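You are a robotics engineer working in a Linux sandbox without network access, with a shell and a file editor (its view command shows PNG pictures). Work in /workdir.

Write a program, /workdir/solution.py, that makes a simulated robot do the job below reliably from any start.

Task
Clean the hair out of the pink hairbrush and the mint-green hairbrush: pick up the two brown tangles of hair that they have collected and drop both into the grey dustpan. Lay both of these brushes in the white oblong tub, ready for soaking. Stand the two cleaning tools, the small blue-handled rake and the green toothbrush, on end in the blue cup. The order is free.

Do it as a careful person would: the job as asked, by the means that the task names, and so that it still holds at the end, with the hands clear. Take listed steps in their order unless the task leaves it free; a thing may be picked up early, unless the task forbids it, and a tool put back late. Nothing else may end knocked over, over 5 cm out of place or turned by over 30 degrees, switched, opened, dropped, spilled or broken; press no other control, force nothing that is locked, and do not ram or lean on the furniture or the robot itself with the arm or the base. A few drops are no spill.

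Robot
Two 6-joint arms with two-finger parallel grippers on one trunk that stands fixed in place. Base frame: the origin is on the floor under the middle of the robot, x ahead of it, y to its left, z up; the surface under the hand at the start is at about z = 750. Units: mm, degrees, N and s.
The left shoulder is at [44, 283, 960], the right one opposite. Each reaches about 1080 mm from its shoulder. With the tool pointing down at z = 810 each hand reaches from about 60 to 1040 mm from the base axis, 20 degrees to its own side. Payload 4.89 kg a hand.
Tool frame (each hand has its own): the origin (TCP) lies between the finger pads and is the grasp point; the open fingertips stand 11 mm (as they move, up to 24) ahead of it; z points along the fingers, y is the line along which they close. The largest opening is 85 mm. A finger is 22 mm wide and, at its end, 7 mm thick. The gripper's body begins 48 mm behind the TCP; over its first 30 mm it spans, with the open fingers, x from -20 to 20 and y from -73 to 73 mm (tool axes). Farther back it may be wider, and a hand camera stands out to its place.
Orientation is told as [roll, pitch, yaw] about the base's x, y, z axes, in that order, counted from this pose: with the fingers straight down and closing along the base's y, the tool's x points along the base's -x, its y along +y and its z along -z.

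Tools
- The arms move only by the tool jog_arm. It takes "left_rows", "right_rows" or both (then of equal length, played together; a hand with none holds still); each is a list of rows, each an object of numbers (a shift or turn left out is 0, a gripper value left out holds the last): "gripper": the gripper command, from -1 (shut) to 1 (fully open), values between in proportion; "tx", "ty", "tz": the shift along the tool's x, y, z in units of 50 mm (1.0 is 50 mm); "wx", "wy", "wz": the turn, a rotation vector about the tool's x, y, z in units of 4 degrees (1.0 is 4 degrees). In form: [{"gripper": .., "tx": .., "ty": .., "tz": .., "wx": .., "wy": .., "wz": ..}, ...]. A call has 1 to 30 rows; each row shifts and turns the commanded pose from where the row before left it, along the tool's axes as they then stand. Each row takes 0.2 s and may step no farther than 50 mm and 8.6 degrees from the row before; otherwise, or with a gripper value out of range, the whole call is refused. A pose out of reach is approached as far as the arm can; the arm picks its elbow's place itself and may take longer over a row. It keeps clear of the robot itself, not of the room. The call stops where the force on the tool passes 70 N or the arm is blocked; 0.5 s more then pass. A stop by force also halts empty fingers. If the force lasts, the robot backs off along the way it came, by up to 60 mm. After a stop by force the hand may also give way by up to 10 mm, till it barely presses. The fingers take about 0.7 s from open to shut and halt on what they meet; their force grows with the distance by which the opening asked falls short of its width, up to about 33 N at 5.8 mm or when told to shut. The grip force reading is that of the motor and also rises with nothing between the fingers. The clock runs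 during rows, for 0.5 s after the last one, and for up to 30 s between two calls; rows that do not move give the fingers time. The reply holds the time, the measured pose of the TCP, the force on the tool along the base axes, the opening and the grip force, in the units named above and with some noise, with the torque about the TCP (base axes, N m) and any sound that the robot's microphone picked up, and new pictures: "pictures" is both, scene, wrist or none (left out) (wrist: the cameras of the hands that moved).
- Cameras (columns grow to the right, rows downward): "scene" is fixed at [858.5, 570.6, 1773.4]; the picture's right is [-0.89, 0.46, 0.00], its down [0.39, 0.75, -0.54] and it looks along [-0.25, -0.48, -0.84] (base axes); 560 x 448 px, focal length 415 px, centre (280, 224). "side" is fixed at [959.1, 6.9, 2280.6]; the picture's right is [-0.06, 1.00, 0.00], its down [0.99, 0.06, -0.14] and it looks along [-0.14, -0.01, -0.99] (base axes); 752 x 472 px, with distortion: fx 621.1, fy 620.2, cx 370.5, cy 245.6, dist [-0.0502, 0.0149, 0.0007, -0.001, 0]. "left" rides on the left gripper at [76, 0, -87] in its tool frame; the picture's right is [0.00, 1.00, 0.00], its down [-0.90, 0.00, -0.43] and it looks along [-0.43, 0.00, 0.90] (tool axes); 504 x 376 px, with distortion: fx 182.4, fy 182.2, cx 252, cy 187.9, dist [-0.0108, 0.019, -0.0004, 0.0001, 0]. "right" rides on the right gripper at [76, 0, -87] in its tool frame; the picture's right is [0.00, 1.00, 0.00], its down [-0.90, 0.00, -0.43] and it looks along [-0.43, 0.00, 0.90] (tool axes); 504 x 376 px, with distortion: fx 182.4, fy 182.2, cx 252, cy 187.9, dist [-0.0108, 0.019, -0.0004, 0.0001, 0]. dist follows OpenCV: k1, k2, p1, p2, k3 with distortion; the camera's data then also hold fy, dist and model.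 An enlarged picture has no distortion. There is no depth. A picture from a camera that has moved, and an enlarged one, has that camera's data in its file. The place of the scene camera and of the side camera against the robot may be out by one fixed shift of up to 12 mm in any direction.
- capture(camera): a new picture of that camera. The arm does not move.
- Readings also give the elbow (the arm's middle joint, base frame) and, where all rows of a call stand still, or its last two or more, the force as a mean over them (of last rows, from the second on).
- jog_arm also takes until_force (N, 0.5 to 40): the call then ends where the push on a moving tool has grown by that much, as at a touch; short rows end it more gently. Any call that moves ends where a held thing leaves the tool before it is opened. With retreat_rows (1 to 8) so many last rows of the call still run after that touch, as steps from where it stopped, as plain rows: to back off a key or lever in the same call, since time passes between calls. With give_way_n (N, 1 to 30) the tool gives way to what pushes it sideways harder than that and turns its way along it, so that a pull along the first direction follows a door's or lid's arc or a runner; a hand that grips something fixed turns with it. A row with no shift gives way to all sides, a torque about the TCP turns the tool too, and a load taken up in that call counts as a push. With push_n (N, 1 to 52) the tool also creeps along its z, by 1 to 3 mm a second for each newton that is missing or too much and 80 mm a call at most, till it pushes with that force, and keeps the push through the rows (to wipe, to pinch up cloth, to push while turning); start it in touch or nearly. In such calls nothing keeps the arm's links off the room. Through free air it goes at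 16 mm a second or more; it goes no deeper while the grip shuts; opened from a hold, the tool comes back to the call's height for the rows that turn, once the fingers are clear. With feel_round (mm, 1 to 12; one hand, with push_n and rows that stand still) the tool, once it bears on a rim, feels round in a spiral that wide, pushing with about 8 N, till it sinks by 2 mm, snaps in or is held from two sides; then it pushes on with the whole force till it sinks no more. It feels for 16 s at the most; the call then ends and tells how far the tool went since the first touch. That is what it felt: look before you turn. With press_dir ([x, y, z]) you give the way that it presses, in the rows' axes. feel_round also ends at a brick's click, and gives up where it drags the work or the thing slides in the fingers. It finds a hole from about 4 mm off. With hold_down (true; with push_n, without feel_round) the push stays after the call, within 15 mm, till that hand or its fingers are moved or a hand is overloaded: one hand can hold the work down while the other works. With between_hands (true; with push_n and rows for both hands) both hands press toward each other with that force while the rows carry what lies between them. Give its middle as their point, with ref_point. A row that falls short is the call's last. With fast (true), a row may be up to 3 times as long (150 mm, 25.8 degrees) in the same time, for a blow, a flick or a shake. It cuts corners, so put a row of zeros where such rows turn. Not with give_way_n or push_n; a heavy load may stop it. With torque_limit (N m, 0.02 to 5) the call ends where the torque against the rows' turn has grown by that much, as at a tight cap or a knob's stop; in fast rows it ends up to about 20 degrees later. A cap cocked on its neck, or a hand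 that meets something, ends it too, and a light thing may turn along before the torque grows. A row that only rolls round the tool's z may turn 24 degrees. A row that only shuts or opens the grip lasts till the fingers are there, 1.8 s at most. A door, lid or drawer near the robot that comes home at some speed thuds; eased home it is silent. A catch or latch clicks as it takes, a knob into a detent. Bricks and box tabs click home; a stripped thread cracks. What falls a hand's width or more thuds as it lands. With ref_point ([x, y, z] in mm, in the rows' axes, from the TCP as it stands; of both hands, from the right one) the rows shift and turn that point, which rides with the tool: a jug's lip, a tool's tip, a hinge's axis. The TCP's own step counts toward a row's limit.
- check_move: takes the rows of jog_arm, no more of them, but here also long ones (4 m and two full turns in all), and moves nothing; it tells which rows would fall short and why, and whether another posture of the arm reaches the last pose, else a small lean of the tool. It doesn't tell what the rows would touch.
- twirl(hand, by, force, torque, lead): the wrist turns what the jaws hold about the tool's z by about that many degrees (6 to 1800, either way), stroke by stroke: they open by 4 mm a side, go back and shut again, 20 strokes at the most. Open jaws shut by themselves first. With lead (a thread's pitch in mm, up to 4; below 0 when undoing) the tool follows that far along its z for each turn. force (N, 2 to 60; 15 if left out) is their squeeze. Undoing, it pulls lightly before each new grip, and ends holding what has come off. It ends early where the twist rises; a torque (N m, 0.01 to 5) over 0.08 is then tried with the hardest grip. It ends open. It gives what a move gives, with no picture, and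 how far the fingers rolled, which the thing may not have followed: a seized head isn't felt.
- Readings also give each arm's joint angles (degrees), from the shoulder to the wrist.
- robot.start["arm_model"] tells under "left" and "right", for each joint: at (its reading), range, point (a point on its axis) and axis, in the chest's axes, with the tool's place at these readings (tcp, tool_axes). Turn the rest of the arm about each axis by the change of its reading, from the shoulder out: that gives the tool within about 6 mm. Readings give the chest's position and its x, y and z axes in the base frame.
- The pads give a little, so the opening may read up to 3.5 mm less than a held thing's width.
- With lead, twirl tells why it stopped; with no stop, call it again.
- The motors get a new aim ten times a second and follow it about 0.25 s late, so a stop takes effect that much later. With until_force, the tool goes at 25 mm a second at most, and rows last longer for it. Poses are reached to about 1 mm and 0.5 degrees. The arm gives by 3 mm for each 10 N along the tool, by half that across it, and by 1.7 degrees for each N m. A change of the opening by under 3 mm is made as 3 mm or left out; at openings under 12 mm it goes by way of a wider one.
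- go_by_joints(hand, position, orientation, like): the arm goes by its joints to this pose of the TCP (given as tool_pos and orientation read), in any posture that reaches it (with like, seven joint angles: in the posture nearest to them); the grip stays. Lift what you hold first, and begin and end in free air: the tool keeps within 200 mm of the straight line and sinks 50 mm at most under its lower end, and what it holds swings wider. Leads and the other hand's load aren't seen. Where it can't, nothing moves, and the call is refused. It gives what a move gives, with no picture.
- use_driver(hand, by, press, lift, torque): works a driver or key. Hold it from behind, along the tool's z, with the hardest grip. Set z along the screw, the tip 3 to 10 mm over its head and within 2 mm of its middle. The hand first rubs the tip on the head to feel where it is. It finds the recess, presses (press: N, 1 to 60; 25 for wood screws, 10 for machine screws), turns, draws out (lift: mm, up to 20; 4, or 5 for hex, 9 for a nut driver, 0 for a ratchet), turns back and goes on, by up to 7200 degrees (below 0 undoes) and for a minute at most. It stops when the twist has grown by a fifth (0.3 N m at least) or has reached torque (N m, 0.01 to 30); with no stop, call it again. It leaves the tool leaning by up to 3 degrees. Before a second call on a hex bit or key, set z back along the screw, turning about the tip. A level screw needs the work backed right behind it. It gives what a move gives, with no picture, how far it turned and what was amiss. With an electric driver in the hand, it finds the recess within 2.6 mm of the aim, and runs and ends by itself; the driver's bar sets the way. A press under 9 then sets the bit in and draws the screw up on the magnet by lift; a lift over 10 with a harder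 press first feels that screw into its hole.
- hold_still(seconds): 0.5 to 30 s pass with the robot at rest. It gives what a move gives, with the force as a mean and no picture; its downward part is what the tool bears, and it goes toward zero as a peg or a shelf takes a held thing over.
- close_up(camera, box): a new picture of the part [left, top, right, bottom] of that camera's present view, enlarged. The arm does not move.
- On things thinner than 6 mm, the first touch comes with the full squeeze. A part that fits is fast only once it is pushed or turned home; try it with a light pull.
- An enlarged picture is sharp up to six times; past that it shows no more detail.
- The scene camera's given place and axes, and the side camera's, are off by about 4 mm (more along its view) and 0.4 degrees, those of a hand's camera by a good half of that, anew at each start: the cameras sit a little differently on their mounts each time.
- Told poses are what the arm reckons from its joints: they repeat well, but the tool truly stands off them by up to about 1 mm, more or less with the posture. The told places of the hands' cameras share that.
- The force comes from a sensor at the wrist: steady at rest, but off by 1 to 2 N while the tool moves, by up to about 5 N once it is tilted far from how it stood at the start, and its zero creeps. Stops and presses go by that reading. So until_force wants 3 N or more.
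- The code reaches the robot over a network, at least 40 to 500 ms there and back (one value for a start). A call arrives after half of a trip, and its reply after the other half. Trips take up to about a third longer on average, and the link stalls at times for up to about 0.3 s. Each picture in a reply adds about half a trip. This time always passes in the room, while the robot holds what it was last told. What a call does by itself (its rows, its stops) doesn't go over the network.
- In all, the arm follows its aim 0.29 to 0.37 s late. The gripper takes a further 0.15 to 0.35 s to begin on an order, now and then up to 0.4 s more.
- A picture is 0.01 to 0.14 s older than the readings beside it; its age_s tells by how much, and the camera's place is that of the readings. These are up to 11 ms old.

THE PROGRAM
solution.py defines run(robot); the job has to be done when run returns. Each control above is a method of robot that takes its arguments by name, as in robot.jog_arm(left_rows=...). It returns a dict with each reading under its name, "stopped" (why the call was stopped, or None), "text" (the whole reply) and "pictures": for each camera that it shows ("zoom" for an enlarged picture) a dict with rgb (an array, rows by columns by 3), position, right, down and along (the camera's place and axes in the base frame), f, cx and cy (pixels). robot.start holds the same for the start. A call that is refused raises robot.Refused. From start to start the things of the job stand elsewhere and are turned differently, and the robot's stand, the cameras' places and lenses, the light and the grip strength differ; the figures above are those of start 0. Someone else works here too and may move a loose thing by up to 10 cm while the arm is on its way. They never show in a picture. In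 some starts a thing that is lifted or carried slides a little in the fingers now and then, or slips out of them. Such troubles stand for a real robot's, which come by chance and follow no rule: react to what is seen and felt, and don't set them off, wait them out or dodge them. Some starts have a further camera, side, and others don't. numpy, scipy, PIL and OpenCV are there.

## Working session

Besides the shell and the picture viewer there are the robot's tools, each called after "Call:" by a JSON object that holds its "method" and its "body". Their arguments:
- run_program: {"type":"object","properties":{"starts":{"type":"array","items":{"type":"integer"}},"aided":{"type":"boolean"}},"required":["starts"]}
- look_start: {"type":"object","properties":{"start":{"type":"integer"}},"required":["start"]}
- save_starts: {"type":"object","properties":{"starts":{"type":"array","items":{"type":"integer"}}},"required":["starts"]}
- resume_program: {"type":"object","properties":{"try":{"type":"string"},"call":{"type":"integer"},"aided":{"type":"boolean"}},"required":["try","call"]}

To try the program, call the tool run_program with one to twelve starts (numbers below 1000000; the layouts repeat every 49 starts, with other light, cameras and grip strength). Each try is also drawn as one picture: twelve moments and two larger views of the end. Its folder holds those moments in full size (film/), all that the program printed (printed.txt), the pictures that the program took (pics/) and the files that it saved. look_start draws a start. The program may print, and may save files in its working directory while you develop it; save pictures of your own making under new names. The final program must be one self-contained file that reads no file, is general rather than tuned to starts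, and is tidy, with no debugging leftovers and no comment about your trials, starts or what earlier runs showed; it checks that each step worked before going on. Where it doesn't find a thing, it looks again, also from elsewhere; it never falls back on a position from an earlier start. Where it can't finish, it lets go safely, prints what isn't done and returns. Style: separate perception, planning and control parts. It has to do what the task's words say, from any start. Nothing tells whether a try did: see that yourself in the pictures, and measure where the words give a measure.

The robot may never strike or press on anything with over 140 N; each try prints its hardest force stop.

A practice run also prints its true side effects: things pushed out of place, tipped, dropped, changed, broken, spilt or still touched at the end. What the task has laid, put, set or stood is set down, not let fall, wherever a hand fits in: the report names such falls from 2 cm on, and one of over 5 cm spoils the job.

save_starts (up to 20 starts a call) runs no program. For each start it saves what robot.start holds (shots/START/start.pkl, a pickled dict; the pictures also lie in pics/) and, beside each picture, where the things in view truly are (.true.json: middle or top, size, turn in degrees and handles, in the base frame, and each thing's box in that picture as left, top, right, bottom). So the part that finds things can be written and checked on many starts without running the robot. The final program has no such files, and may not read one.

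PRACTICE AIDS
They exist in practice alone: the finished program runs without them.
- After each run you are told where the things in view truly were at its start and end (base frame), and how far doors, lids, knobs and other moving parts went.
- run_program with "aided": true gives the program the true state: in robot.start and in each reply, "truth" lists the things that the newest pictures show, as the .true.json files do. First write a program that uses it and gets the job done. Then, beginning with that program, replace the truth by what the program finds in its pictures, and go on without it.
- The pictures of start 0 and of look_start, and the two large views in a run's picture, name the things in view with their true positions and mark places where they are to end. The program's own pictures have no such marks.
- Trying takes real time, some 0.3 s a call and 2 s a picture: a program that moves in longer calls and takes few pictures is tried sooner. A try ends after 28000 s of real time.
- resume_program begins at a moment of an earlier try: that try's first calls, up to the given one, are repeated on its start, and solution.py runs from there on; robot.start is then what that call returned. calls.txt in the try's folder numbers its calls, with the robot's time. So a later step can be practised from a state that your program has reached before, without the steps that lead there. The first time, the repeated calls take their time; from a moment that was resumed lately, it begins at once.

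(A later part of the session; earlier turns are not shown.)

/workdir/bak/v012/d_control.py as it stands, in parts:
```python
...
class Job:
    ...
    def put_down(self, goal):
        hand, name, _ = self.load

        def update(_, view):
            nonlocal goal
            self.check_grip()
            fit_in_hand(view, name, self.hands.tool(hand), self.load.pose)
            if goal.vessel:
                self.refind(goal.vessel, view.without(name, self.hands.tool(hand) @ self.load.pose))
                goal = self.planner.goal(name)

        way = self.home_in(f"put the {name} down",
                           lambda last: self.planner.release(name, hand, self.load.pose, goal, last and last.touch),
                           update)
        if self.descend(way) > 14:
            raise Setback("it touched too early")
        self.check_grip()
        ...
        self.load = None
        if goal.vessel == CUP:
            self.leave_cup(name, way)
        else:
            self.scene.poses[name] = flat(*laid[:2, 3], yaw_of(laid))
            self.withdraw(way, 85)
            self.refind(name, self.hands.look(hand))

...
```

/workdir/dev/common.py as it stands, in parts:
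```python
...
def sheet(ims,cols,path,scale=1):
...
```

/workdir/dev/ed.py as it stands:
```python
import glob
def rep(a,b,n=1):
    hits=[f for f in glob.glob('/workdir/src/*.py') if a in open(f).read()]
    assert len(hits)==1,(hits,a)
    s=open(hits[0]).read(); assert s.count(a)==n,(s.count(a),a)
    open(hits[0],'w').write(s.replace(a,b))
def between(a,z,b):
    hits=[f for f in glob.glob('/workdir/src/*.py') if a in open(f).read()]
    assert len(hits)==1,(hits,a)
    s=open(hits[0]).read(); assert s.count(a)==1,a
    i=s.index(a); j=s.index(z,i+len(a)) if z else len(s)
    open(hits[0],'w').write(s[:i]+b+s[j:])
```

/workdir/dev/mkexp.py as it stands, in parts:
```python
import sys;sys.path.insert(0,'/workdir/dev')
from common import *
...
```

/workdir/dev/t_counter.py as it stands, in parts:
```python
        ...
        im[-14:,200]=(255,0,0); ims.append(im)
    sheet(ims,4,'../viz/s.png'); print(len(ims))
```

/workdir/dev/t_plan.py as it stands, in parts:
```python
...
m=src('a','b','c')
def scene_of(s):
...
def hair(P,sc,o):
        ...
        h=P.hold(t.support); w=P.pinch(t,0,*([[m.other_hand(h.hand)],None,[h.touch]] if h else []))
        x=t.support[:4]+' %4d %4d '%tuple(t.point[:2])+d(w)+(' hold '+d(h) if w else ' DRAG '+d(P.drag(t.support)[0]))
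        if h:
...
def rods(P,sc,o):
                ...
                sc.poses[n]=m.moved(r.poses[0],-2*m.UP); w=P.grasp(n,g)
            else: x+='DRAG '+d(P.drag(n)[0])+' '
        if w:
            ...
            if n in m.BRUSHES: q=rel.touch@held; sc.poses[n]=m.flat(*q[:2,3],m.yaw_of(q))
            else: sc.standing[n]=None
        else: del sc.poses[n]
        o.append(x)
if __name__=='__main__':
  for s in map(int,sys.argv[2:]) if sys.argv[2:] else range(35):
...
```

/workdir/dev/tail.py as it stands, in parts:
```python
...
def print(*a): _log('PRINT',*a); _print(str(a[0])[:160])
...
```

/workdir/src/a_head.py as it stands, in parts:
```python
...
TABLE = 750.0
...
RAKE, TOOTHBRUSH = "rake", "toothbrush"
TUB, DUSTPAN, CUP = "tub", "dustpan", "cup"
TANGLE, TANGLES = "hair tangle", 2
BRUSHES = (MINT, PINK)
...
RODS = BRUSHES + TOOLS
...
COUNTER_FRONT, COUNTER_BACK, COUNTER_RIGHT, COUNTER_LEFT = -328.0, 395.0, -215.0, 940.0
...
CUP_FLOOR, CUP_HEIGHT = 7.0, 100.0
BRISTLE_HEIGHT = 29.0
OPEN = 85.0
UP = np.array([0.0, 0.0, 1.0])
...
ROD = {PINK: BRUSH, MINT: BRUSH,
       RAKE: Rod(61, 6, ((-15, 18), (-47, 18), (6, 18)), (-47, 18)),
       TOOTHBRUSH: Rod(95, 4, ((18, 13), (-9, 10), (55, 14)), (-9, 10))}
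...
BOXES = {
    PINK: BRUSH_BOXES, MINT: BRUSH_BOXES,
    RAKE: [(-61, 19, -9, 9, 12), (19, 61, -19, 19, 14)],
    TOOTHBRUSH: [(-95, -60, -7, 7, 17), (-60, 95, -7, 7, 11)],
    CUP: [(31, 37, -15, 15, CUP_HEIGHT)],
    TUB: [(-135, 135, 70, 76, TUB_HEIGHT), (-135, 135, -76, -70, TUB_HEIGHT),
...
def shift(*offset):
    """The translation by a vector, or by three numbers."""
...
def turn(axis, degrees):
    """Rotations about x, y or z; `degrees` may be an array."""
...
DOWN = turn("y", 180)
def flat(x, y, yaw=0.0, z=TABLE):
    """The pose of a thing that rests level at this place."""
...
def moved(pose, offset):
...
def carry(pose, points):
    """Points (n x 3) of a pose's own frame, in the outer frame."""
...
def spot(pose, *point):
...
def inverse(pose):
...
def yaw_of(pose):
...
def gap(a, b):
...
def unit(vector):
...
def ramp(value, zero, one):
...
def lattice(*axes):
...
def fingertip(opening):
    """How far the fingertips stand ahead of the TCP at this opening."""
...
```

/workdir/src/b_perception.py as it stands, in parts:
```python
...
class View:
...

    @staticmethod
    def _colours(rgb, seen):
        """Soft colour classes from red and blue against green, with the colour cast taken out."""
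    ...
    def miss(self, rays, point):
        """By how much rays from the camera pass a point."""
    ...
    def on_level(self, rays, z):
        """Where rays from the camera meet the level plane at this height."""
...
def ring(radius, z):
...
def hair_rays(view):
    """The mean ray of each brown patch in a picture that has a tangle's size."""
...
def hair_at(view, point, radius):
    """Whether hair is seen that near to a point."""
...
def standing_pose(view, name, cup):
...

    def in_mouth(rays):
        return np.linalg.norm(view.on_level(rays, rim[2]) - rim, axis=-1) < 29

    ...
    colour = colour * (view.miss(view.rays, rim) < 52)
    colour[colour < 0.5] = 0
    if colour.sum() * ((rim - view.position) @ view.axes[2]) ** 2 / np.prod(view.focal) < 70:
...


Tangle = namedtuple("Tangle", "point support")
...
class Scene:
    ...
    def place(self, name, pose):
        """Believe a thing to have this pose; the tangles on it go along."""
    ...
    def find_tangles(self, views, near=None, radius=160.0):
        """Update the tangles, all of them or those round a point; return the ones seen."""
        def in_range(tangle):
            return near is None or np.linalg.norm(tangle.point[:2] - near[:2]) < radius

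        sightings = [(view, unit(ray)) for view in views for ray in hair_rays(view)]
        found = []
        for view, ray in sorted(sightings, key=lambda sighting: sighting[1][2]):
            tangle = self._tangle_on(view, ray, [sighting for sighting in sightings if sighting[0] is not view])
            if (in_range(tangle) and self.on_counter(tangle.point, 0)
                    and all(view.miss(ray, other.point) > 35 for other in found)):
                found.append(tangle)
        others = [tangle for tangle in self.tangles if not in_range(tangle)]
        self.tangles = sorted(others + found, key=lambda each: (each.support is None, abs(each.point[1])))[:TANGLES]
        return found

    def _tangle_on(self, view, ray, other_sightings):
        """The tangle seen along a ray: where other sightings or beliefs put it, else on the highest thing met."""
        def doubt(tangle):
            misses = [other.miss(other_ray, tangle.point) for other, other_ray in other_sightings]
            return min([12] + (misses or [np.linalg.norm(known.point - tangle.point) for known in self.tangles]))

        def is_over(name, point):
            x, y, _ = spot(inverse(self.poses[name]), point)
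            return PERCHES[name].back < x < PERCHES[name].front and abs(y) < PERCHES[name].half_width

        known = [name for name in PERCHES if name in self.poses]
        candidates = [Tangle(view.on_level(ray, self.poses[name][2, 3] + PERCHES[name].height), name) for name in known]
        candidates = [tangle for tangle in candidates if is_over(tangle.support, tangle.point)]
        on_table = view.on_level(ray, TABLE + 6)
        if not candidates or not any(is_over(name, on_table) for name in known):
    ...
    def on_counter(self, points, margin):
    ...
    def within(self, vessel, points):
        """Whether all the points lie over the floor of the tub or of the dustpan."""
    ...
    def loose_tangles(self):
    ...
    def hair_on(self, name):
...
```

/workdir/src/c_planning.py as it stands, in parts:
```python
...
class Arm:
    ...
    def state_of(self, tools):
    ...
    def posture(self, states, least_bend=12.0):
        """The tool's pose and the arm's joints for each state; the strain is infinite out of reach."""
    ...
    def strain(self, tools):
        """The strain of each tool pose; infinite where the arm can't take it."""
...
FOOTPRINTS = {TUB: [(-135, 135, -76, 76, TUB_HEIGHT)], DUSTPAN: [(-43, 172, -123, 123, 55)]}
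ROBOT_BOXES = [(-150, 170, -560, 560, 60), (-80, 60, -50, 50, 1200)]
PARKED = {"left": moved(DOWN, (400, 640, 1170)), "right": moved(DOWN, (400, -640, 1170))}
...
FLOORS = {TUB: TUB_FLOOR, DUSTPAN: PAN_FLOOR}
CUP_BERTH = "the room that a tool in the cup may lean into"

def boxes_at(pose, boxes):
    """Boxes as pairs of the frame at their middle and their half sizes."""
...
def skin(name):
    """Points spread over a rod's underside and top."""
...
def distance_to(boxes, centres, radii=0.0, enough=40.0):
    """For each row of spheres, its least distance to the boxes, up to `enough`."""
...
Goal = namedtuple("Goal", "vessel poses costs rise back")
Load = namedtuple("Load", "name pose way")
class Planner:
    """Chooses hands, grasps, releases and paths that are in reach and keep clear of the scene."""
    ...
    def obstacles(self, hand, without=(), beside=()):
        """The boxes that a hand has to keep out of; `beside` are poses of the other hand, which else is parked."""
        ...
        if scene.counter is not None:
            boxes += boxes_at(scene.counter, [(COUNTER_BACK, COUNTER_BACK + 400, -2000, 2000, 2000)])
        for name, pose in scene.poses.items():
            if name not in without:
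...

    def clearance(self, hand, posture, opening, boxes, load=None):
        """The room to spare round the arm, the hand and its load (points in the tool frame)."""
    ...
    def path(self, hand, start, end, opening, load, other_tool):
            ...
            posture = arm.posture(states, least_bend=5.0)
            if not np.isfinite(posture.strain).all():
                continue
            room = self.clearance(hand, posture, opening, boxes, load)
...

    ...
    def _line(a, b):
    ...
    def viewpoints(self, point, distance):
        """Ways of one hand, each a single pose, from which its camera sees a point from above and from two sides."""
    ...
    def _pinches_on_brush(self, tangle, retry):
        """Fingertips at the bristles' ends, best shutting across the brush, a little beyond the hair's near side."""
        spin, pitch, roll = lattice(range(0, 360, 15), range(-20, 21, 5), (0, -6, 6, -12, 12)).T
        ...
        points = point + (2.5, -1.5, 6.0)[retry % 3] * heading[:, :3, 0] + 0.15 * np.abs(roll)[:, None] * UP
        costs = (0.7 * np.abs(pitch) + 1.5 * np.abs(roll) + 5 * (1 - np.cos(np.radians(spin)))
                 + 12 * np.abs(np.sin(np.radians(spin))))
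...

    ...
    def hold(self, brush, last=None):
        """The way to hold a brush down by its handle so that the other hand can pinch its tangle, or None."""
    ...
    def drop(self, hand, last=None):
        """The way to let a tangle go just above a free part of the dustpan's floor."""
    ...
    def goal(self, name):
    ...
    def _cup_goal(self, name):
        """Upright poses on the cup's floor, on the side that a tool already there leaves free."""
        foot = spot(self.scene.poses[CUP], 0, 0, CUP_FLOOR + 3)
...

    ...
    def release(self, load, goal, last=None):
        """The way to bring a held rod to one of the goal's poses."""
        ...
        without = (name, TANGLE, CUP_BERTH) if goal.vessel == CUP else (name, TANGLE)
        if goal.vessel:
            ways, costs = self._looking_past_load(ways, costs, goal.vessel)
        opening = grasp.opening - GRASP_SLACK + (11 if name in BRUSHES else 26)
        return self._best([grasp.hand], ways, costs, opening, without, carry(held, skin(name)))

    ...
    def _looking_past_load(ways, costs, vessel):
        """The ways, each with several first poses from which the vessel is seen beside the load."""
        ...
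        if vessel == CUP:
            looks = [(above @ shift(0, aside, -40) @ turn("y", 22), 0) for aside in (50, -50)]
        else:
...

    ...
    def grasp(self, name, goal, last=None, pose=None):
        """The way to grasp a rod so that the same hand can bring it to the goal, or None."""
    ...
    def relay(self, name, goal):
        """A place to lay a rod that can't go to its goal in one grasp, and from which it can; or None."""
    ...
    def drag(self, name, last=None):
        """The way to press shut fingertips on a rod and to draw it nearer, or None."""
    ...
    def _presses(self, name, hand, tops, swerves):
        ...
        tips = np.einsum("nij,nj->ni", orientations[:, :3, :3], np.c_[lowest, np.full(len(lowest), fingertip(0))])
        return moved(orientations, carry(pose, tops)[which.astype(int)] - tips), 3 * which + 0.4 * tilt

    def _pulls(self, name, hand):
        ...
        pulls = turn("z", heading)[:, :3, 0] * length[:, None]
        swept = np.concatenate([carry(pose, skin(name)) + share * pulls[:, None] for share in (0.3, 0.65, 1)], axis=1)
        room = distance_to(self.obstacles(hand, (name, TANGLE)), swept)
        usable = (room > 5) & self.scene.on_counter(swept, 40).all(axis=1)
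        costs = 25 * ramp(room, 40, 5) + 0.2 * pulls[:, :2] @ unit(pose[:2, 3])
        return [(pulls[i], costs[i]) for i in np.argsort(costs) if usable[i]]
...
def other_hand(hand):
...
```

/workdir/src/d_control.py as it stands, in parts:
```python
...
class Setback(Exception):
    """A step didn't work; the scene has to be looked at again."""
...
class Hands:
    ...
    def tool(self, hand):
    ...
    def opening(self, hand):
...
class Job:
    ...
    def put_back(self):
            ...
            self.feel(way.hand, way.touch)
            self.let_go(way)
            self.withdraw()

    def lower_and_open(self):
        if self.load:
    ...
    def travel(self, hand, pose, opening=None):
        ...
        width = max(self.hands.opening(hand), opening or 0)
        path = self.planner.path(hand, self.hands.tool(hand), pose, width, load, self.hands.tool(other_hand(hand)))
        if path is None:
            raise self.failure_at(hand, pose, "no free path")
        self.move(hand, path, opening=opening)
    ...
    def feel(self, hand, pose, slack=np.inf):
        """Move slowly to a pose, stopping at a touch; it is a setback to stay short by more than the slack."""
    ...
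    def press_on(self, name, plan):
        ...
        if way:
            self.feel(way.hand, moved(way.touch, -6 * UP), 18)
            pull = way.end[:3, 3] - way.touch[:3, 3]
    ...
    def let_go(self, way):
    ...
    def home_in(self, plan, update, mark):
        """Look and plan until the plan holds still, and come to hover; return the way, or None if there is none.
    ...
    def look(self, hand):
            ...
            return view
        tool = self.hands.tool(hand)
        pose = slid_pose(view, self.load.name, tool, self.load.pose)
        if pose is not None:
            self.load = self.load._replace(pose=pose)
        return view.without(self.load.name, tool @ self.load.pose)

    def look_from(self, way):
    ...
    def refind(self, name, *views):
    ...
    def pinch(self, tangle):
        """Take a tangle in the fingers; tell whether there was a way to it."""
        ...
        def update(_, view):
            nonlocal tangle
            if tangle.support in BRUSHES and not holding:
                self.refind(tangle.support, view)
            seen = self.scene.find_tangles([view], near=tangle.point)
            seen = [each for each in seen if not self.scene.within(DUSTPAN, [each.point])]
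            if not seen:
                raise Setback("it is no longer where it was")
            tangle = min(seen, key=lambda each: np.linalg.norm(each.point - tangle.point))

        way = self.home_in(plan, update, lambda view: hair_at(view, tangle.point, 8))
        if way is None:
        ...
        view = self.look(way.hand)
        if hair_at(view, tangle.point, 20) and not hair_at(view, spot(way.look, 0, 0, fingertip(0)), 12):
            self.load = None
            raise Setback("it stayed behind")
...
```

View /workdir/viz/s.png

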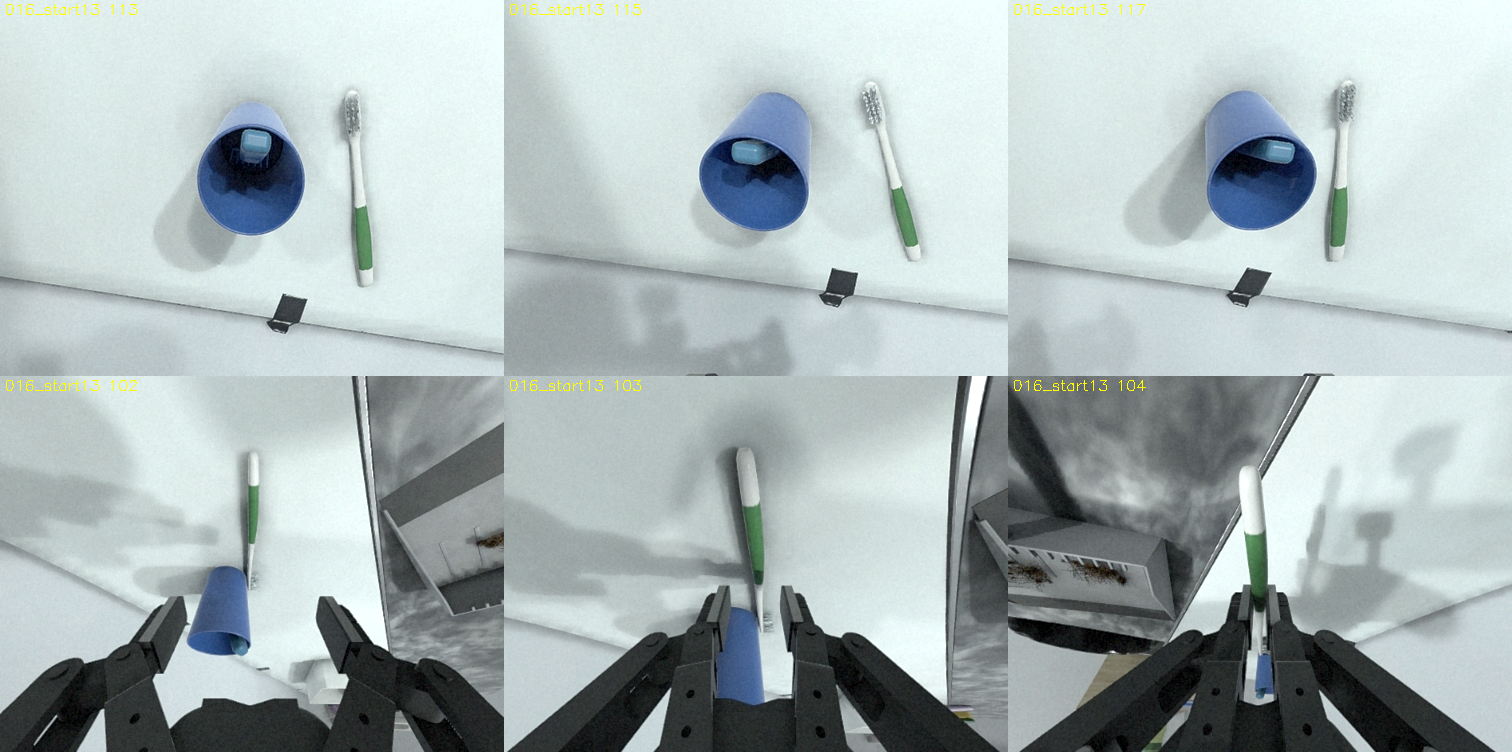

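```bash
cd /workdir && mkdir -p bak/v016 && cp src/*.py bak/v016/ && cat > /tmp/e2.py <<'EOF'
import sys; sys.path.insert(0,'/workdir/dev')
from ed import *
# standing
between('''    def in_mouth(rays):
''','''    colour[colour < 0.5] = 0''','''    def in_mouth(rays, radius=29):
        return np.linalg.norm(view.on_level(rays, rim[2]) - rim, axis=-1) < radius

    if name == RAKE:
        colour = view.maps["steel"] * in_mouth(view.rays, 36)
    else:
        colour = (view.maps["green"] + view.maps["white"]) * in_mouth(view.rays)
''')
# tangles
rep('''        def in_range(tangle):
            return near is None or np.linalg.norm(tangle.point[:2] - near[:2]) < radius

        sightings = [(view, unit(ray)) for view in views for ray in hair_rays(view)]
        found = []
        for view, ray in sorted(sightings, key=lambda sighting: sighting[1][2]):
            tangle = self._tangle_on(view, ray, [sighting for sighting in sightings if sighting[0] is not view])
            if (in_range(tangle) and self.on_counter(tangle.point, 0)
                    and all(view.miss(ray, other.point) > 35 for other in found)):
                found.append(tangle)
        others = [tangle for tangle in self.tangles if not in_range(tangle)]
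        self.tangles = sorted(others + found, key=lambda each: (each.support is None, abs(each.point[1])))[:TANGLES]
        return found
''','''        def in_range(tangle):
            return near is None or np.linalg.norm(tangle.point[:2] - near[:2]) < radius

        found = [tangle for tangle in self._tangles_in(views) if in_range(tangle)]
        others = [tangle for tangle in self.tangles if not in_range(tangle)]
        self.tangles = sorted(others + found, key=lambda each: (each.support is None, abs(each.point[1])))[:TANGLES]
        return found

    def follow_tangle(self, view, tangle):
        """Replace a loose tangle by the one that is seen nearest to it, and return that; or None."""
        def distance(other):
            return np.linalg.norm(other.point - tangle.point)

        seen = [each for each in self._tangles_in([view]) if not self.within(DUSTPAN, [each.point])]
        nearest = min((each for each in seen if distance(each) < 160), key=distance, default=None)
        if nearest:
            self.tangles = [nearest if each is tangle else each for each in self.tangles]
        return nearest

    def _tangles_in(self, views):
        sightings = [(view, unit(ray)) for view in views for ray in hair_rays(view)]
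        found = []
        for view, ray in sorted(sightings, key=lambda sighting: sighting[1][2]):
            tangle = self._tangle_on(view, ray, [sighting for sighting in sightings if sighting[0] is not view])
            if self.on_counter(tangle.point, -20) and all(view.miss(ray, other.point) > 35 for other in found):
                found.append(tangle)
        return found
''')
between('''            if tangle.support in BRUSHES and not holding:
                self.refind(tangle.support, view)
''','''        way = self.home_in(plan, update, lambda view: hair_at''','''            if tangle.support in BRUSHES and not holding:
                self.refind(tangle.support, view)
                tangle = self.scene.hair_on(tangle.support) or tangle
            expected, tangle = tangle, self.scene.follow_tangle(view, tangle)
            if tangle is None or expected.support in BRUSHES and np.linalg.norm(tangle.point - expected.point) > 15:
                raise Setback("it is no longer where it was")

''')
rep('''        if hair_at(view, tangle.point, 20) and not hair_at(view, spot(way.look, 0, 0, fingertip(0)), 12):
''','''        in_fingers = self.hands.opening(way.hand) > 0.3 or hair_at(view, spot(way.look, 0, 0, fingertip(0)), 12)
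        if hair_at(view, tangle.point, 20) and not in_fingers:
''')
between('''        """Fingertips at the bristles' ends, best shutting across''','''        costs = (0.7 * np.abs(pitch) + 1.5''','''        """The hair's middle between the pads and the fingertips off the bristles, best shutting across the brush."""
        spin, pitch, roll = lattice(range(0, 360, 15), range(-20, 21, 5), (0, -6, 6, -12, 12)).T
        heading = turn("z", yaw_of(self.scene.poses[tangle.support]) + spin)
        orientations = heading @ turn("y", pitch) @ turn("x", roll) @ DOWN
        depth = (0.7, 0.35, 1.0)[retry % 3] * (tangle.point[2] - TABLE - BRISTLE_HEIGHT + 3)
        depth = depth - 0.12 * np.abs(pitch) - 0.1 * np.abs(roll)
        points = tangle.point + depth[:, None] * orientations[:, :3, 2] + (2.0, -2.0)[retry % 2] * heading[:, :3, 0]
''')
# press
rep('''self.feel(way.hand, moved(way.touch, -6 * UP), 18)''','''self.feel(way.hand, moved(way.touch, -UP), 12)''')
rep('''        return moved(orientations, carry(pose, tops)[which.astype(int)] - tips), 3 * which + 0.4 * tilt
''','''        costs = 3 * which + 0.4 * tilt + 15 * ramp(tilt, 30, 55)
        return moved(orientations, carry(pose, tops)[which.astype(int)] - tips), costs
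''')
# cup
between('''        """Upright poses on the cup's floor''','''    @staticmethod
    def table_goal''','''        """Poses in the cup that lean away from the hand, lest the tool fall into it, and along a tool already there."""
        heading, lean, lift = lattice(range(0, 360, 10), (14, 9, 4), (4, 9)).T
        toward_hand = turn("z", heading)[:, :3, 0]
        feet, costs = 7 * toward_hand, 2 * (14 - lean) + lift
        for other in self.scene.standing.values():
            if other is not None:
                free_side = unit(other[:3, 0] * (1, 1, 0))
                feet, costs = 16 * free_side + 8 * UP, costs + 30 * (1 - toward_hand @ free_side)
        poses = turn("z", heading) @ turn("y", 90 - lean) @ shift(-ROD[name].half_length, 0, -ROD[name].height)
        poses = moved(poses, spot(self.scene.poses[CUP], 0, 0, CUP_FLOOR) + feet + lift[:, None] * UP)
        return Goal(CUP, poses, costs, 125 if self.scene.standing else 115, 80)

''')
rep('''        if goal.vessel:
            ways, costs = self._looking_past_load(ways, costs, goal.vessel)
''','''        if goal.vessel == CUP:
            costs = costs + self.arms[grasp.hand].strain(tools @ CUP_RETREAT)
        if goal.vessel:
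            ways, costs = self._looking_past_load(ways, costs, goal.vessel)
        costs = costs + 20 * ~self.scene.on_counter(ways[:, 0, :3, 3], 50)
''')
rep('''@ turn("y", 22), 0) for aside''','''@ turn("y", 12), 0) for aside''')
rep('''CUP_BERTH = "the''','''CUP_RETREAT = shift(0, 0, -100)
CUP_BERTH = "the''')
rep('''        self.let_go(way)
        self.scene.standing[name] = None
        back = self.hands.tool(way.hand) @ shift(0, 0, -110)
''','''        self.let_go(way._replace(opening=OPEN))
        self.scene.standing[name] = None
        back = self.hands.tool(way.hand) @ CUP_RETREAT
''')
# path
rep('''            if not np.isfinite(posture.strain).all():
''','''            if not np.all(np.isfinite(posture.strain) | (gap(posture.tool, start) < 60)):
''')
rep('''        path = self.planner.path(hand, self.hands.tool(hand), pose, width, load, self.hands.tool(other_hand(hand)))
        if path is None:
''','''        tool = self.hands.tool(hand)
        path = self.planner.path(hand, tool, pose, width, load, self.hands.tool(other_hand(hand)))
        if path is None:
            if tool[2, 3] < TABLE + 350:
                self.feel(hand, moved(tool, 50 * UP))
''')
EOF
python3 /tmp/e2.py && cd dev && sed -i 's/P.drag(t.support)\[0\]/P.drag(t.support)/; s/P.drag(n)\[0\]/P.drag(n)/; s/else: sc.standing\[n\]=None/else: q=rel.touch@held; sc.standing[n]=sc.poses["cup"]@m.turn("z",m.yaw_of(q)-m.yaw_of(sc.poses["cup"]))@m.turn("z",180)@m.shift(-17,0,7)@m.turn("y",116)@m.shift(-61,0,-6); x+=" y%d z%d"%(m.yaw_of(q),q[2,3])/' t_plan.py && (python3 t_plan.py hr $(seq 0 17) > /tmp/p1 2>&1 & python3 t_plan.py hr $(seq 18 34) > /tmp/p2 2>&1; wait; cat /tmp/p1 /tmp/p2)
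```

```text
0 pink  908 -377 r t0 c0 hold l t30 c17 | mint  874  -37 r t10 c14 hold l t45 c50 | mint l t10 c22>t22 c16 | pink relay r t0 c0 l t10 c24>t22 c17 | rake relay l t0 c7 r t28 c26>t48 c10 y180 z823 | toot r t28 c33>t48 c5 y180 z860 4s
1 pink 1080 -340 None DRAG r t20 c-3 | mint  894    8 l t15 c19 hold r t50 c65 | mint l t10 c26>t22 c16 | pink relay r t22 c71 l t10 c23>t22 c17 | rake l t28 c46>t53 c31 y140 z820 | toot r t28 c29>t48 c12 y140 z860 3s
2 pink  860 -234 r t0 c0 hold l t25 c12 | mint  808  -55 l t5 c14 hold r t40 c58 | mint r t0 c22>t20 c17 | pink r t0 c17>t20 c17 | rake l t28 c47>t53 c29 y140 z820 | toot r t28 c25>t48 c10 y150 z860 3s
3 pink 1070 -189 None DRAG r t35 c27 | mint 1054  152 None DRAG l t25 c-14 | mint l t20 c74>t28 c22 | pink DRAG r t35 c10  | rake relay l t0 c3 l t28 c29>t48 c10 y140 z823 | toot l t28 c20>t48 c5 y140 z860 2s
4 pink  663 -370 r t0 c4 hold l t20 c14 | mint  774   67 l t5 c8 hold r t40 c31 | mint l t0 c20>t20 c15 | pink l t11 c43>t23 c12 | rake relay l t20 c19 l t28 c32>t48 c11 y130 z823 | toot relay r t10 c11 l t28 c21>t48 c4 y130 z860 6s
5 pink  851 -209 l t23 c48 hold r t20 c57 | mint  788    3 r t5 c7 hold l t40 c31 | mint l t0 c19>t20 c17 | pink r t0 c28>t15 c24 | rake l t28 c41>t48 c11 y140 z823 | toot l t28 c21>t48 c5 y140 z860 2s
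6 pink  777 -176 r t0 c5 hold l t35 c26 | mint  976  204 l t12 c24 hold None | mint l t11 c44>t22 c13 | pink l t21 c53>t29 c14 | rake r t28 c31>t48 c10 y180 z823 | toot relay l t0 c9 l t28 c48>t53 c28 y150 z862 2s
7 pink  850 -355 r t0 c3 hold l t30 c22 | mint  929   15 r t20 c29 hold l t40 c56 | mint l t10 c23>t22 c16 | pink relay r t0 c4 l t10 c27>t22 c17 | rake r t28 c32>t48 c10 y180 z823 | toot r t28 c26>t48 c5 y180 z860 3s
8 pink 1106  -97 None DRAG r t20 c-17 | mint 1062  121 None DRAG l t30 c12 | mint DRAG l t30 c12  | pink relay r t30 c17 l t10 c24>t22 c18 | rake relay l t0 c3 r t28 c31>t48 c10 y180 z823 | toot r t28 c25>t48 c4 y180 z860 3s
9 pink  919 -112 r t15 c17 hold l t35 c31 | mint 1044  138 None DRAG l t30 c-11 | mint relay r t40 c83 l t0 c20>t20 c15 | pink l t14 c56>t22 c10 | rake l t28 c42>t53 c24 y140 z820 | toot r t28 c33>t48 c12 y150 z860 2s
10 pink  694 -296 r t0 c0 hold l t20 c11 | mint  984 -161 r t20 c32 hold l t40 c69 | mint r t14 c79>t22 c17 | pink l t10 c27>t22 c18 | rake l t28 c45>t53 c30 y140 z820 | toot relay r t0 c3 l t28 c40>t53 c23 y140 z862 2s
11 pink  959 -140 r t23 c42 hold None | mint  823  -42 r t0 c7 hold l t40 c28 | mint l t0 c18>t20 c17 | pink l t30 c57>t36 c20 | rake l t28 c35>t48 c19 y140 z823 | toot l t28 c26>t48 c11 y140 z860 4s
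12 pink  679 -143 l t0 c6 hold r t30 c27 | mint  887   46 l t10 c17 hold r t40 c74 | mint l t20 c34>t28 c17 | pink l t10 c30>t22 c15 | rake l t28 c28>t48 c11 y140 z823 | toot relay l t0 c3 l t28 c21>t48 c6 y140 z860 2s
13 pink  794 -132 l t15 c17 hold r t20 c79 | mint  966   21 l t20 c33 hold None | mint l t31 c78>t36 c18 | pink l t30 c60>t33 c32 | rake r t28 c30>t48 c11 y180 z823 | toot relay l t0 c2 r t28 c22>t48 c4 y180 z860 2s
14 pink  992 -120 r t20 c29 hold None | mint  925  102 r t23 c53 hold l t40 c80 | mint l t10 c30>t22 c18 | pink DRAG None  | rake relay l t0 c9 r t28 c32>t48 c11 y180 z823 | toot r t28 c26>t48 c5 y180 z860 1s
15 pink  865 -175 l t21 c40 hold r t45 c118 | mint  990   64 l t20 c40 hold r t40 c67 | mint l t22 c97>t25 c28 | pink relay r t20 c22 l t10 c48>t22 c37 | rake r t28 c32>t48 c11 y180 z823 | toot relay l t0 c6 r t28 c25>t48 c5 y180 z860 3s
16 pink  863 -266 r t0 c0 hold l t25 c11 | mint  825  -98 r t0 c8 hold l t40 c32 | mint r t0 c19>t20 c16 | pink r t0 c16>t20 c16 | rake relay r t10 c14 r t28 c30>t48 c11 y180 z823 | toot r t28 c20>t48 c5 y180 z860 4s
17 pink  947   22 l t20 c36 hold r t30 c53 | mint  780  -74 r t0 c2 hold l t45 c32 | mint l t0 c18>t20 c17 | pink DRAG r t25 c3  | rake relay l t0 c9 l t28 c28>t48 c11 y140 z823 | toot l t28 c20>t48 c4 y140 z860 2s
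18 pink  793 -269 l t21 c46 hold r t30 c60 | mint  839   66 l t0 c16 hold r t50 c86 | mint l t10 c30>t22 c17 | pink relay r t0 c6 l t0 c34>t15 c34 | rake relay l t0 c7 r t28 c45>t53 c26 y180 z820 | toot r t28 c38>t48 c17 y180 z860 3s
19 pink  808 -234 l t21 c36 hold r t30 c70 | mint  858   87 l t0 c20 hold r t55 c107 | mint l t10 c29>t22 c16 | pink relay r t0 c10 l t10 c36>t18 c29 | rake r t28 c34>t48 c13 y180 z823 | toot r t28 c22>t48 c6 y180 z860 3s
20 pink  828 -121 l t15 c21 hold r t20 c33 | mint  590 -116 l t5 c8 hold r t40 c34 | mint l t10 c51>t20 c11 | pink l t30 c65>t36 c20 | rake l t28 c32>t48 c18 y140 z823 | toot relay l t40 c38 r t28 c24>t48 c10 y150 z860 4s
21 pink  683 -275 l t15 c19 hold r t20 c29 | mint  665  145 l t0 c19 hold r t40 c61 | mint l t10 c56>t20 c9 | pink r t0 c51>t26 c47 | rake relay l t0 c1 r t28 c29>t48 c11 y-170 z823 | toot r t28 c23>t48 c6 y-169 z860 4s
22 pink  649 -319 r t0 c3 hold l t20 c13 | mint  911  -48 r t15 c21 hold l t45 c54 | mint r t30 c54>t39 c26 | pink l t0 c19>t20 c17 | rake r t28 c43>t48 c11 y180 z823 | toot relay l t20 c15 r t28 c21>t48 c6 y180 z860 3s
23 pink  755  -81 l t0 c6 hold r t30 c32 | mint  906  150 l t5 c13 hold None | mint l t10 c32>t22 c16 | pink l t20 c34>t28 c17 | rake relay r t0 c8 r t28 c36>t48 c17 y-169 z823 | toot l t28 c66>t58 c47 y150 z863 1s
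24 pink  735 -165 r t5 c6 hold l t20 c12 | mint  969   22 r t23 c58 hold l t45 c88 | mint l t10 c30>t22 c16 | pink l t0 c17>t20 c16 | rake r t28 c31>t48 c10 y180 z823 | toot r t28 c23>t48 c5 y180 z860 2s
25 pink  948 -227 r t6 c16 hold None | mint  977   88 l t20 c19 hold None | mint l t10 c25>t22 c16 | pink relay r t20 c32 l t0 c24>t20 c17 | rake l t28 c29>t48 c11 y140 z823 | toot l t28 c23>t48 c4 y140 z860 2s
26 pink  977 -126 r t20 c27 hold None | mint  929   62 r t20 c29 hold l t40 c98 | mint l t30 c50>t36 c22 | pink relay r t50 c66 l t10 c37>t18 c26 | rake relay l t0 c5 l t28 c25>t48 c11 y140 z823 | toot l t28 c27>t48 c5 y140 z860 2s
27 pink  950  -90 r t20 c22 hold None | mint  911  128 l t10 c17 hold r t40 c38 | mint l t0 c22>t20 c17 | pink relay r t10 c11 l t10 c34>t18 c28 | rake relay r t0 c5 l t28 c28>t48 c10 y150 z823 | toot r t28 c33>t48 c12 y160 z860 4s
28 pink  829 -234 l t21 c44 hold r t30 c72 | mint  887   19 l t10 c15 hold r t40 c56 | mint l t20 c34>t28 c17 | pink r t0 c38>t26 c33 | rake relay r t20 c14 l t28 c27>t48 c11 y130 z823 | toot l t28 c19>t48 c4 y130 z860 2s
29 pink  746 -191 l t10 c17 hold r t25 c58 | mint  964  -38 l t23 c63 hold r t40 c86 | mint l t30 c63>t36 c21 | pink l t30 c50>t36 c21 | rake r t28 c31>t48 c11 y170 z823 | toot r t28 c21>t48 c5 y170 z860 4s
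30 pink  817 -464 r t0 c2 hold l t30 c19 | mint  860  -95 r t0 c11 hold l t45 c50 | mint l t10 c23>t22 c16 | pink relay r t0 c4 l t10 c23>t22 c17 | rake l t28 c27>t48 c10 y140 z823 | toot l t28 c21>t48 c4 y140 z860 10s
31 pink  863 -221 r t0 c3 hold l t20 c9 | mint 1017   -6 None DRAG None | mint DRAG None  | pink l t10 c26>t22 c18 | rake relay l t0 c5 r t28 c28>t48 c11 y180 z823 | toot r t28 c21>t48 c4 y180 z860 1s
32 pink  972 -124 r t15 c17 hold l t45 c47 | mint  863  -18 l t10 c15 hold None | mint l t20 c43>t25 c22 | pink relay r t20 c14 l t10 c29>t28 c24 | rake l t28 c38>t48 c17 y150 z823 | toot relay r t0 c5 l t28 c26>t48 c9 y150 z860 5s
33 pink 1039   80 None DRAG r t30 c3 | mint  830   -3 r t5 c10 hold l t40 c35 | mint l t0 c17>t20 c16 | pink relay r t40 c54 l t0 c19>t20 c16 | rake l t28 c28>t48 c11 y140 z823 | toot l t28 c19>t48 c5 y140 z860 2s
34 pink  901 -124 r t5 c7 hold l t20 c18 | mint  946   93 l t15 c19 hold None | mint l t30 c45>t36 c23 | pink l t10 c38>t18 c33 | rake relay l t0 c1 r t28 c33>t48 c10 y180 z823 | toot relay l t0 c1 r t28 c23>t48 c5 y180 z860 3s
```

```bash
cd /workdir/dev && cat > draw.py <<'EOF'
from t_plan import *
def draw(sc,title='',k=0.36):
    im=np.full((int(1000*k),int(1300*k),3),255,np.uint8)
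    def px(P): return np.int32(np.c_[(650-P[:,1])*k,(1220-P[:,0])*k])
    cv2.polylines(im,[px(m.carry(sc.counter,[(-328,940,0),(-328,0,0),(0,0,0),(0,-215,0),(395,-215,0),(395,940,0)]))],True,(0,0,0))
    col={m.PINK:(230,120,130),m.MINT:(60,190,170),m.RAKE:(30,90,200),m.TOOTHBRUSH:(0,150,0),m.TUB:(150,150,0),m.DUSTPAN:(90,90,90)}
    for n,p in sc.poses.items():
        if n==m.CUP: cv2.circle(im,tuple(px(p[None,:3,3])[0].tolist()),int(37*k),(0,0,255),2); continue
        for x0,x1,y0,y1,_ in m.BOXES[n]: cv2.fillPoly(im,[px(m.carry(p,[(x0,y0,0),(x1,y0,0),(x1,y1,0),(x0,y1,0)]))],col[n])
    for t in sc.tangles: cv2.circle(im,tuple(px(t.point[None])[0].tolist()),4,(120,60,0),-1)
    cv2.putText(im,title,(2,im.shape[0]-6),0,.45,(0,0,0)); im[:,-1]=0; im[-1]=0
    return im
if __name__=='__main__': sheet([draw(scene_of(int(s))[1],s) for s in sys.argv[1:]],3,'../viz/s.png')
EOF
python3 draw.py 14 31 3
```

```text
(no output)
```

View /workdir/viz/s.png

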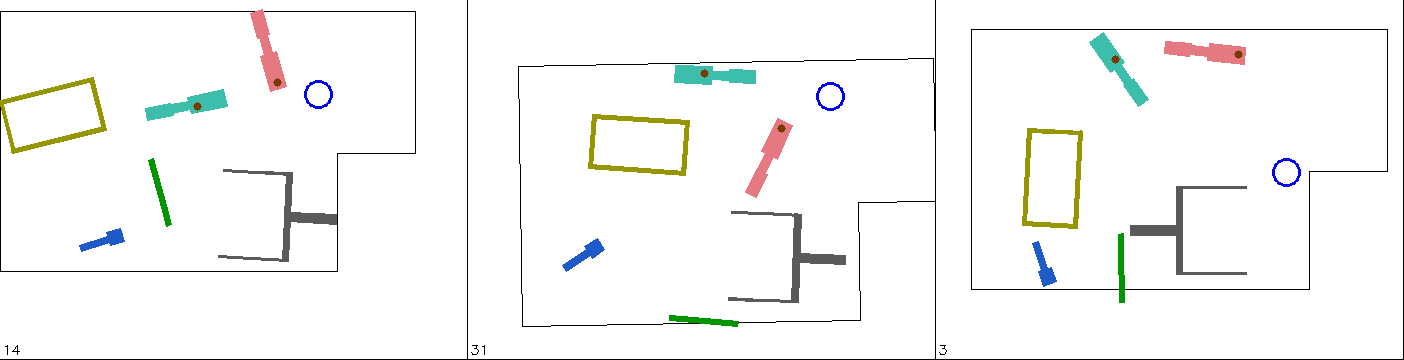

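```bash
cd /workdir && cat > /tmp/e3.py <<'EOF'
import sys; sys.path.insert(0,'/workdir/dev')
from ed import *
rep('''        swept = np.concatenate([carry(pose, skin(name)) + share * pulls[:, None] for share in (0.3, 0.65, 1)], axis=1)
        room = distance_to(self.obstacles(hand, (name, TANGLE)), swept)
        usable = (room > 5) & self.scene.on_counter(swept, 40).all(axis=1)
''','''        stages = [carry(pose, skin(name)) + share * pulls[:, None] for share in (0.3, 0.65, 1)]
        room = distance_to(self.obstacles(hand, (name, TANGLE, CUP_BERTH)), np.concatenate(stages, axis=1))
        usable = (room > 3) & self.scene.on_counter(stages[-1], 15).all(axis=1)
''')
rep('''            boxes += boxes_at(scene.counter, [(COUNTER_BACK, COUNTER_BACK + 400, -2000, 2000, 2000)])
''','''            boxes += boxes_at(scene.counter, ROOM_BOXES)
''')
rep('''ROBOT_BOXES = [''','''# The wall, and the left end of the counter, where other things are kept.
ROOM_BOXES = [(COUNTER_BACK, COUNTER_BACK + 400, -2000, 2000, 2000),
              (-60, COUNTER_BACK, COUNTER_LEFT + 20, 2000, 40), (0, COUNTER_BACK, COUNTER_LEFT + 170, 2000, 220)]
ROBOT_BOXES = [''')
EOF
python3 /tmp/e3.py; cd dev; cat > t_stress.py <<'EOF'
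from draw import *
import copy
def free(sc,n,p,gapmin=1):
    pts=m.carry(p,m.skin(n)) if n!=m.CUP else m.carry(p,m.ring(37,10))
    boxes=[b for o,q in sc.poses.items() if o!=n for b in m.boxes_at(q,([(-27,27,-27,27,100)] if o==m.CUP else m.BOXES[o])+m.FOOTPRINTS.get(o,[]))]
    return m.distance_to(boxes,pts[None])[0]>gapmin and sc.on_counter(p[:3,3],30) and sc.on_counter(pts,-30 if n!=m.DUSTPAN else -100).all() and (m.carry(m.inverse(sc.counter),pts)[:,0]<395).all()
def do_hair(P,sc):
    for _ in range(10):
        L=sc.loose_tangles()
        if not L: return
        for t in L:
            b=t.support; h=P.hold(b) if b in m.BRUSHES else None
            if b in m.BRUSHES and not h and (np.linalg.norm(t.point[:2])>820 or not P.pinch(t)):
                w=P.drag(b)
                if w: sc.place(b,m.moved(sc.poses[b],w.end[:3,3]-w.touch[:3,3])); break
            w=P.pinch(t,0,*([[m.other_hand(h.hand)],None,[h.look,h.touch]] if h else []))
            if w:
                if b in m.BRUSHES and not h: ST['unheld']+=1
                d=P.drop(w.hand); sc.tangles=[x for x in sc.tangles if x is not t]+[m.Tangle(np.r_[d.touch[:2,3],760],m.DUSTPAN)]; break
        else: return 'hair'
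    return 'hairloop'
def do_rod(P,sc,n):
    for _ in range(7):
        g=P.goal(n); w=P.grasp(n,g)
        if not w:
            g=P.relay(n,g)
            if not g:
                w=P.drag(n)
                if not w: return n
                sc.place(n,m.moved(sc.poses[n],w.end[:3,3]-w.touch[:3,3])); ST['drag']+=1; continue
            w=P.grasp(n,g); ST['relay']+=1
        if P.path(w.hand,m.PARKED[w.hand],w.look,85,None,m.PARKED[m.other_hand(w.hand)]) is None: return n+' path0'
        p=sc.poses.pop(n); held=m.inverse(w.touch)@p; rel=P.release(m.Load(n,held,w),g)
        if P.path(w.hand,w.look,rel.look,20,m.carry(held,m.skin(n)),m.PARKED[m.other_hand(w.hand)]) is None: sc.poses[n]=p; return n+' path'
        q=rel.touch@held
        if g.vessel==m.CUP:
            if np.degrees(np.arccos(-q[2,0]))<7: ST['upright '+n]+=1
            for o in sc.standing.values():
                if m.unit(o[:2,0])@m.unit(q[:2,0])<0.3: ST['crossed']+=1
            sc.standing[n]=m.flat(*sc.poses['cup'][:2,3],m.yaw_of(q)+180)@m.shift(-17,0,7)@m.turn('y',116)@m.shift(-m.ROD[n].half_length,0,-6)
            if not P.viewpoints(m.spot(sc.poses['cup'],0,0,100),210): return 'cupview'
            return
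        sc.poses[n]=m.flat(*q[:2,3],m.yaw_of(q))
        if g.vessel: return
    return n+' loop'
from collections import Counter
ST=Counter()
if __name__=='__main__':
  mode=sys.argv[1]; bad=[]
  for seed in range(int(sys.argv[2]),int(sys.argv[3])):
    rng=np.random.default_rng(seed); s=seed%35; st,sc=scene_of(s); P=m.Planner(st,sc); r=None
    if mode=='move':
        for n in rng.choice(list(sc.poses),2 if seed>=35 else 0,replace=False):
            n=str(n)
            for _ in range(50):
                p=m.moved(sc.poses[n],m.turn('z',rng.uniform(0,360))[:3,0]*rng.uniform(40,100))@m.turn('z',rng.uniform(-20,20))
                if free(sc,n,p,8): sc.place(n,p); break
        todo=['hair']+list(m.RODS)
        for _ in range(3):
            res={n:(do_hair(P,sc) if n=='hair' else 'wait' if sc.hair_on(n) else do_rod(P,sc,n)) for n in todo}; todo=[n for n in todo if res[n]]
        r=' '.join(res[n] for n in todo)
    else:
        n=m.RODS[seed%4]; a=sc.poses[n][:2,3]; b=sc.poses[m.TUB if n in m.BRUSHES else m.CUP][:2,3]; do_hair(P,sc); sc.tangles=[]
        for o in m.RODS[:seed%4]: do_rod(P,sc,o)
        for _ in range(300):
            p=m.flat(*(a+(b-a)*rng.uniform(0,1)**0.6+rng.normal(0,40,2)),rng.uniform(0,360))
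            if free(sc,n,p): sc.place(n,p); break
        r=do_rod(P,sc,n)
    if r: print(seed,s,r,flush=True); bad.append((seed,r,sc))
  print(ST); pickle.dump([(a,b,dict(counter=c.counter,poses=c.poses,standing=c.standing,tangles=[tuple(t) for t in c.tangles])) for a,b,c in bad],open('/tmp/bad_%s.pkl'%mode,'wb'))
  if bad: sheet([draw(sc,'%d %s'%(seed,r),0.3) for seed,r,sc in bad[:16]],4,'../viz/bad_%s.png'%mode)
EOF
(timeout 570 python3 t_stress.py move 0 105 > /tmp/p1 2>&1 & timeout 570 python3 t_stress.py fall 0 120 > /tmp/p2 2>&1; wait; cat /tmp/p1 /tmp/p2)
```

```text
5 5 rake path0
40 5 rake path0
62 27 pink hairbrush
15 15 toothbrush
51 16 toothbrush
55 20 toothbrush
60 25 mint hairbrush
63 28 toothbrush
66 31 rake
74 4 rake path0
79 9 toothbrush
119 14 toothbrush
Counter({'relay': 56, 'drag': 10, 'unheld': 4})
```

View /workdir/viz/bad_fall.png

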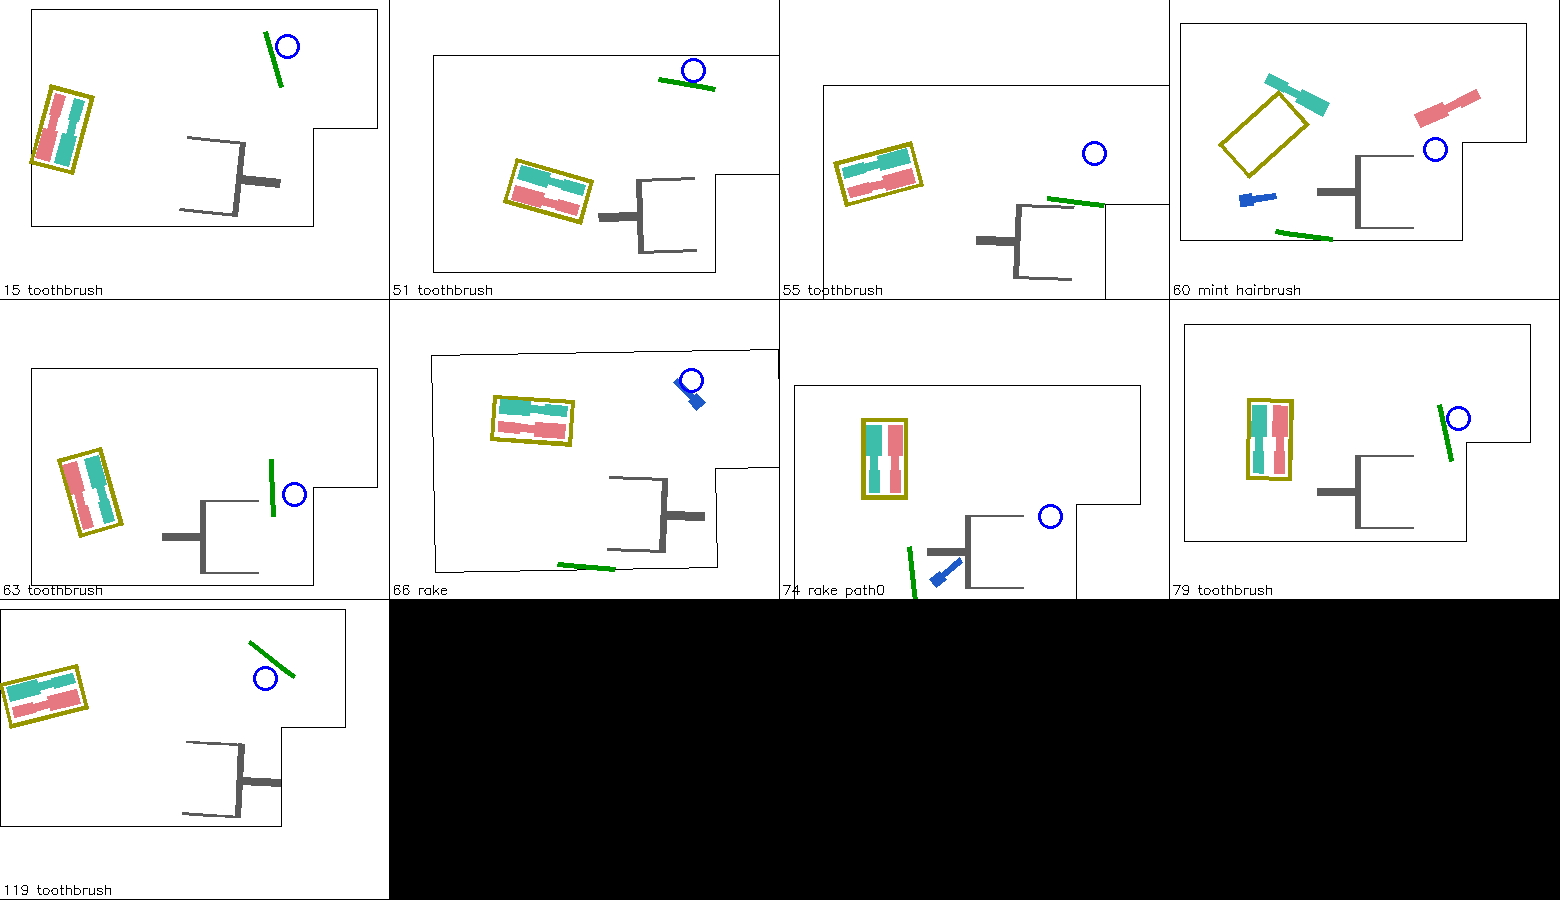

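```bash
cd /workdir/dev && cat > /tmp/t.py <<'EOF'
import sys; sys.path.insert(0,'/workdir/dev')
from t_stress import *
np.set_printoptions(suppress=True,precision=0,linewidth=170)
st,sc=scene_of(5); P=m.Planner(st,sc); w=P.grasp('rake',P.goal('rake')); a=P.arms[w.hand]
print(w.hand,a.state_of(w.look),a.hand,a.link,a.offset)
s=P._line(a.state_of(m.PARKED[w.hand]),a.state_of(w.look)); po=a.posture(s); print(po.strain); print(P.clearance(w.hand,po,85,P.obstacles(w.hand)))
print(P.clearance(w.hand,po,85,P.obstacles(w.hand,beside=[m.PARKED['right']])))
EOF
python3 /tmp/t.py
```

```text
left [ 244.    8.  877.  -21.   19. -141.] 241.98036 100.03253999999994 -134.00297999999998
[ 2.  2.  2.  2.  2.  3.  3.  3.  3.  3.  3.  3.  3.  3.  3.  4.  4.  4.  4.  4.  4.  4.  4. inf inf  5.  5.  5.  5.  5.  5.  5.  5.  5.  5.  6.  6.  6.  6.  6.  6.  6.
  6.  6.  6.  7.  7.  7.]
[40. 40. 40. 40. 40. 40. 40. 40. 40. 40. 40. 40. 40. 40. 40. 40. 40. 40. 40. 40. 40. 40. 40. 40. 40. 40. 40. 40. 40. 40. 40. 40. 40. 40. 40. 40. 40. 40. 40. 40. 40. 40.
 40. 40. 33. 25. 17.  9.]
[40. 40. 40. 40. 40. 40. 40. 40. 40. 40. 40. 40. 40. 40. 40. 40. 40. 40. 40. 40. 40. 40. 40. 40. 40. 40. 40. 40. 40. 40. 40. 40. 40. 40. 40. 40. 40. 40. 40. 40. 40. 40.
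 40. 40. 33. 25. 17.  9.]
```

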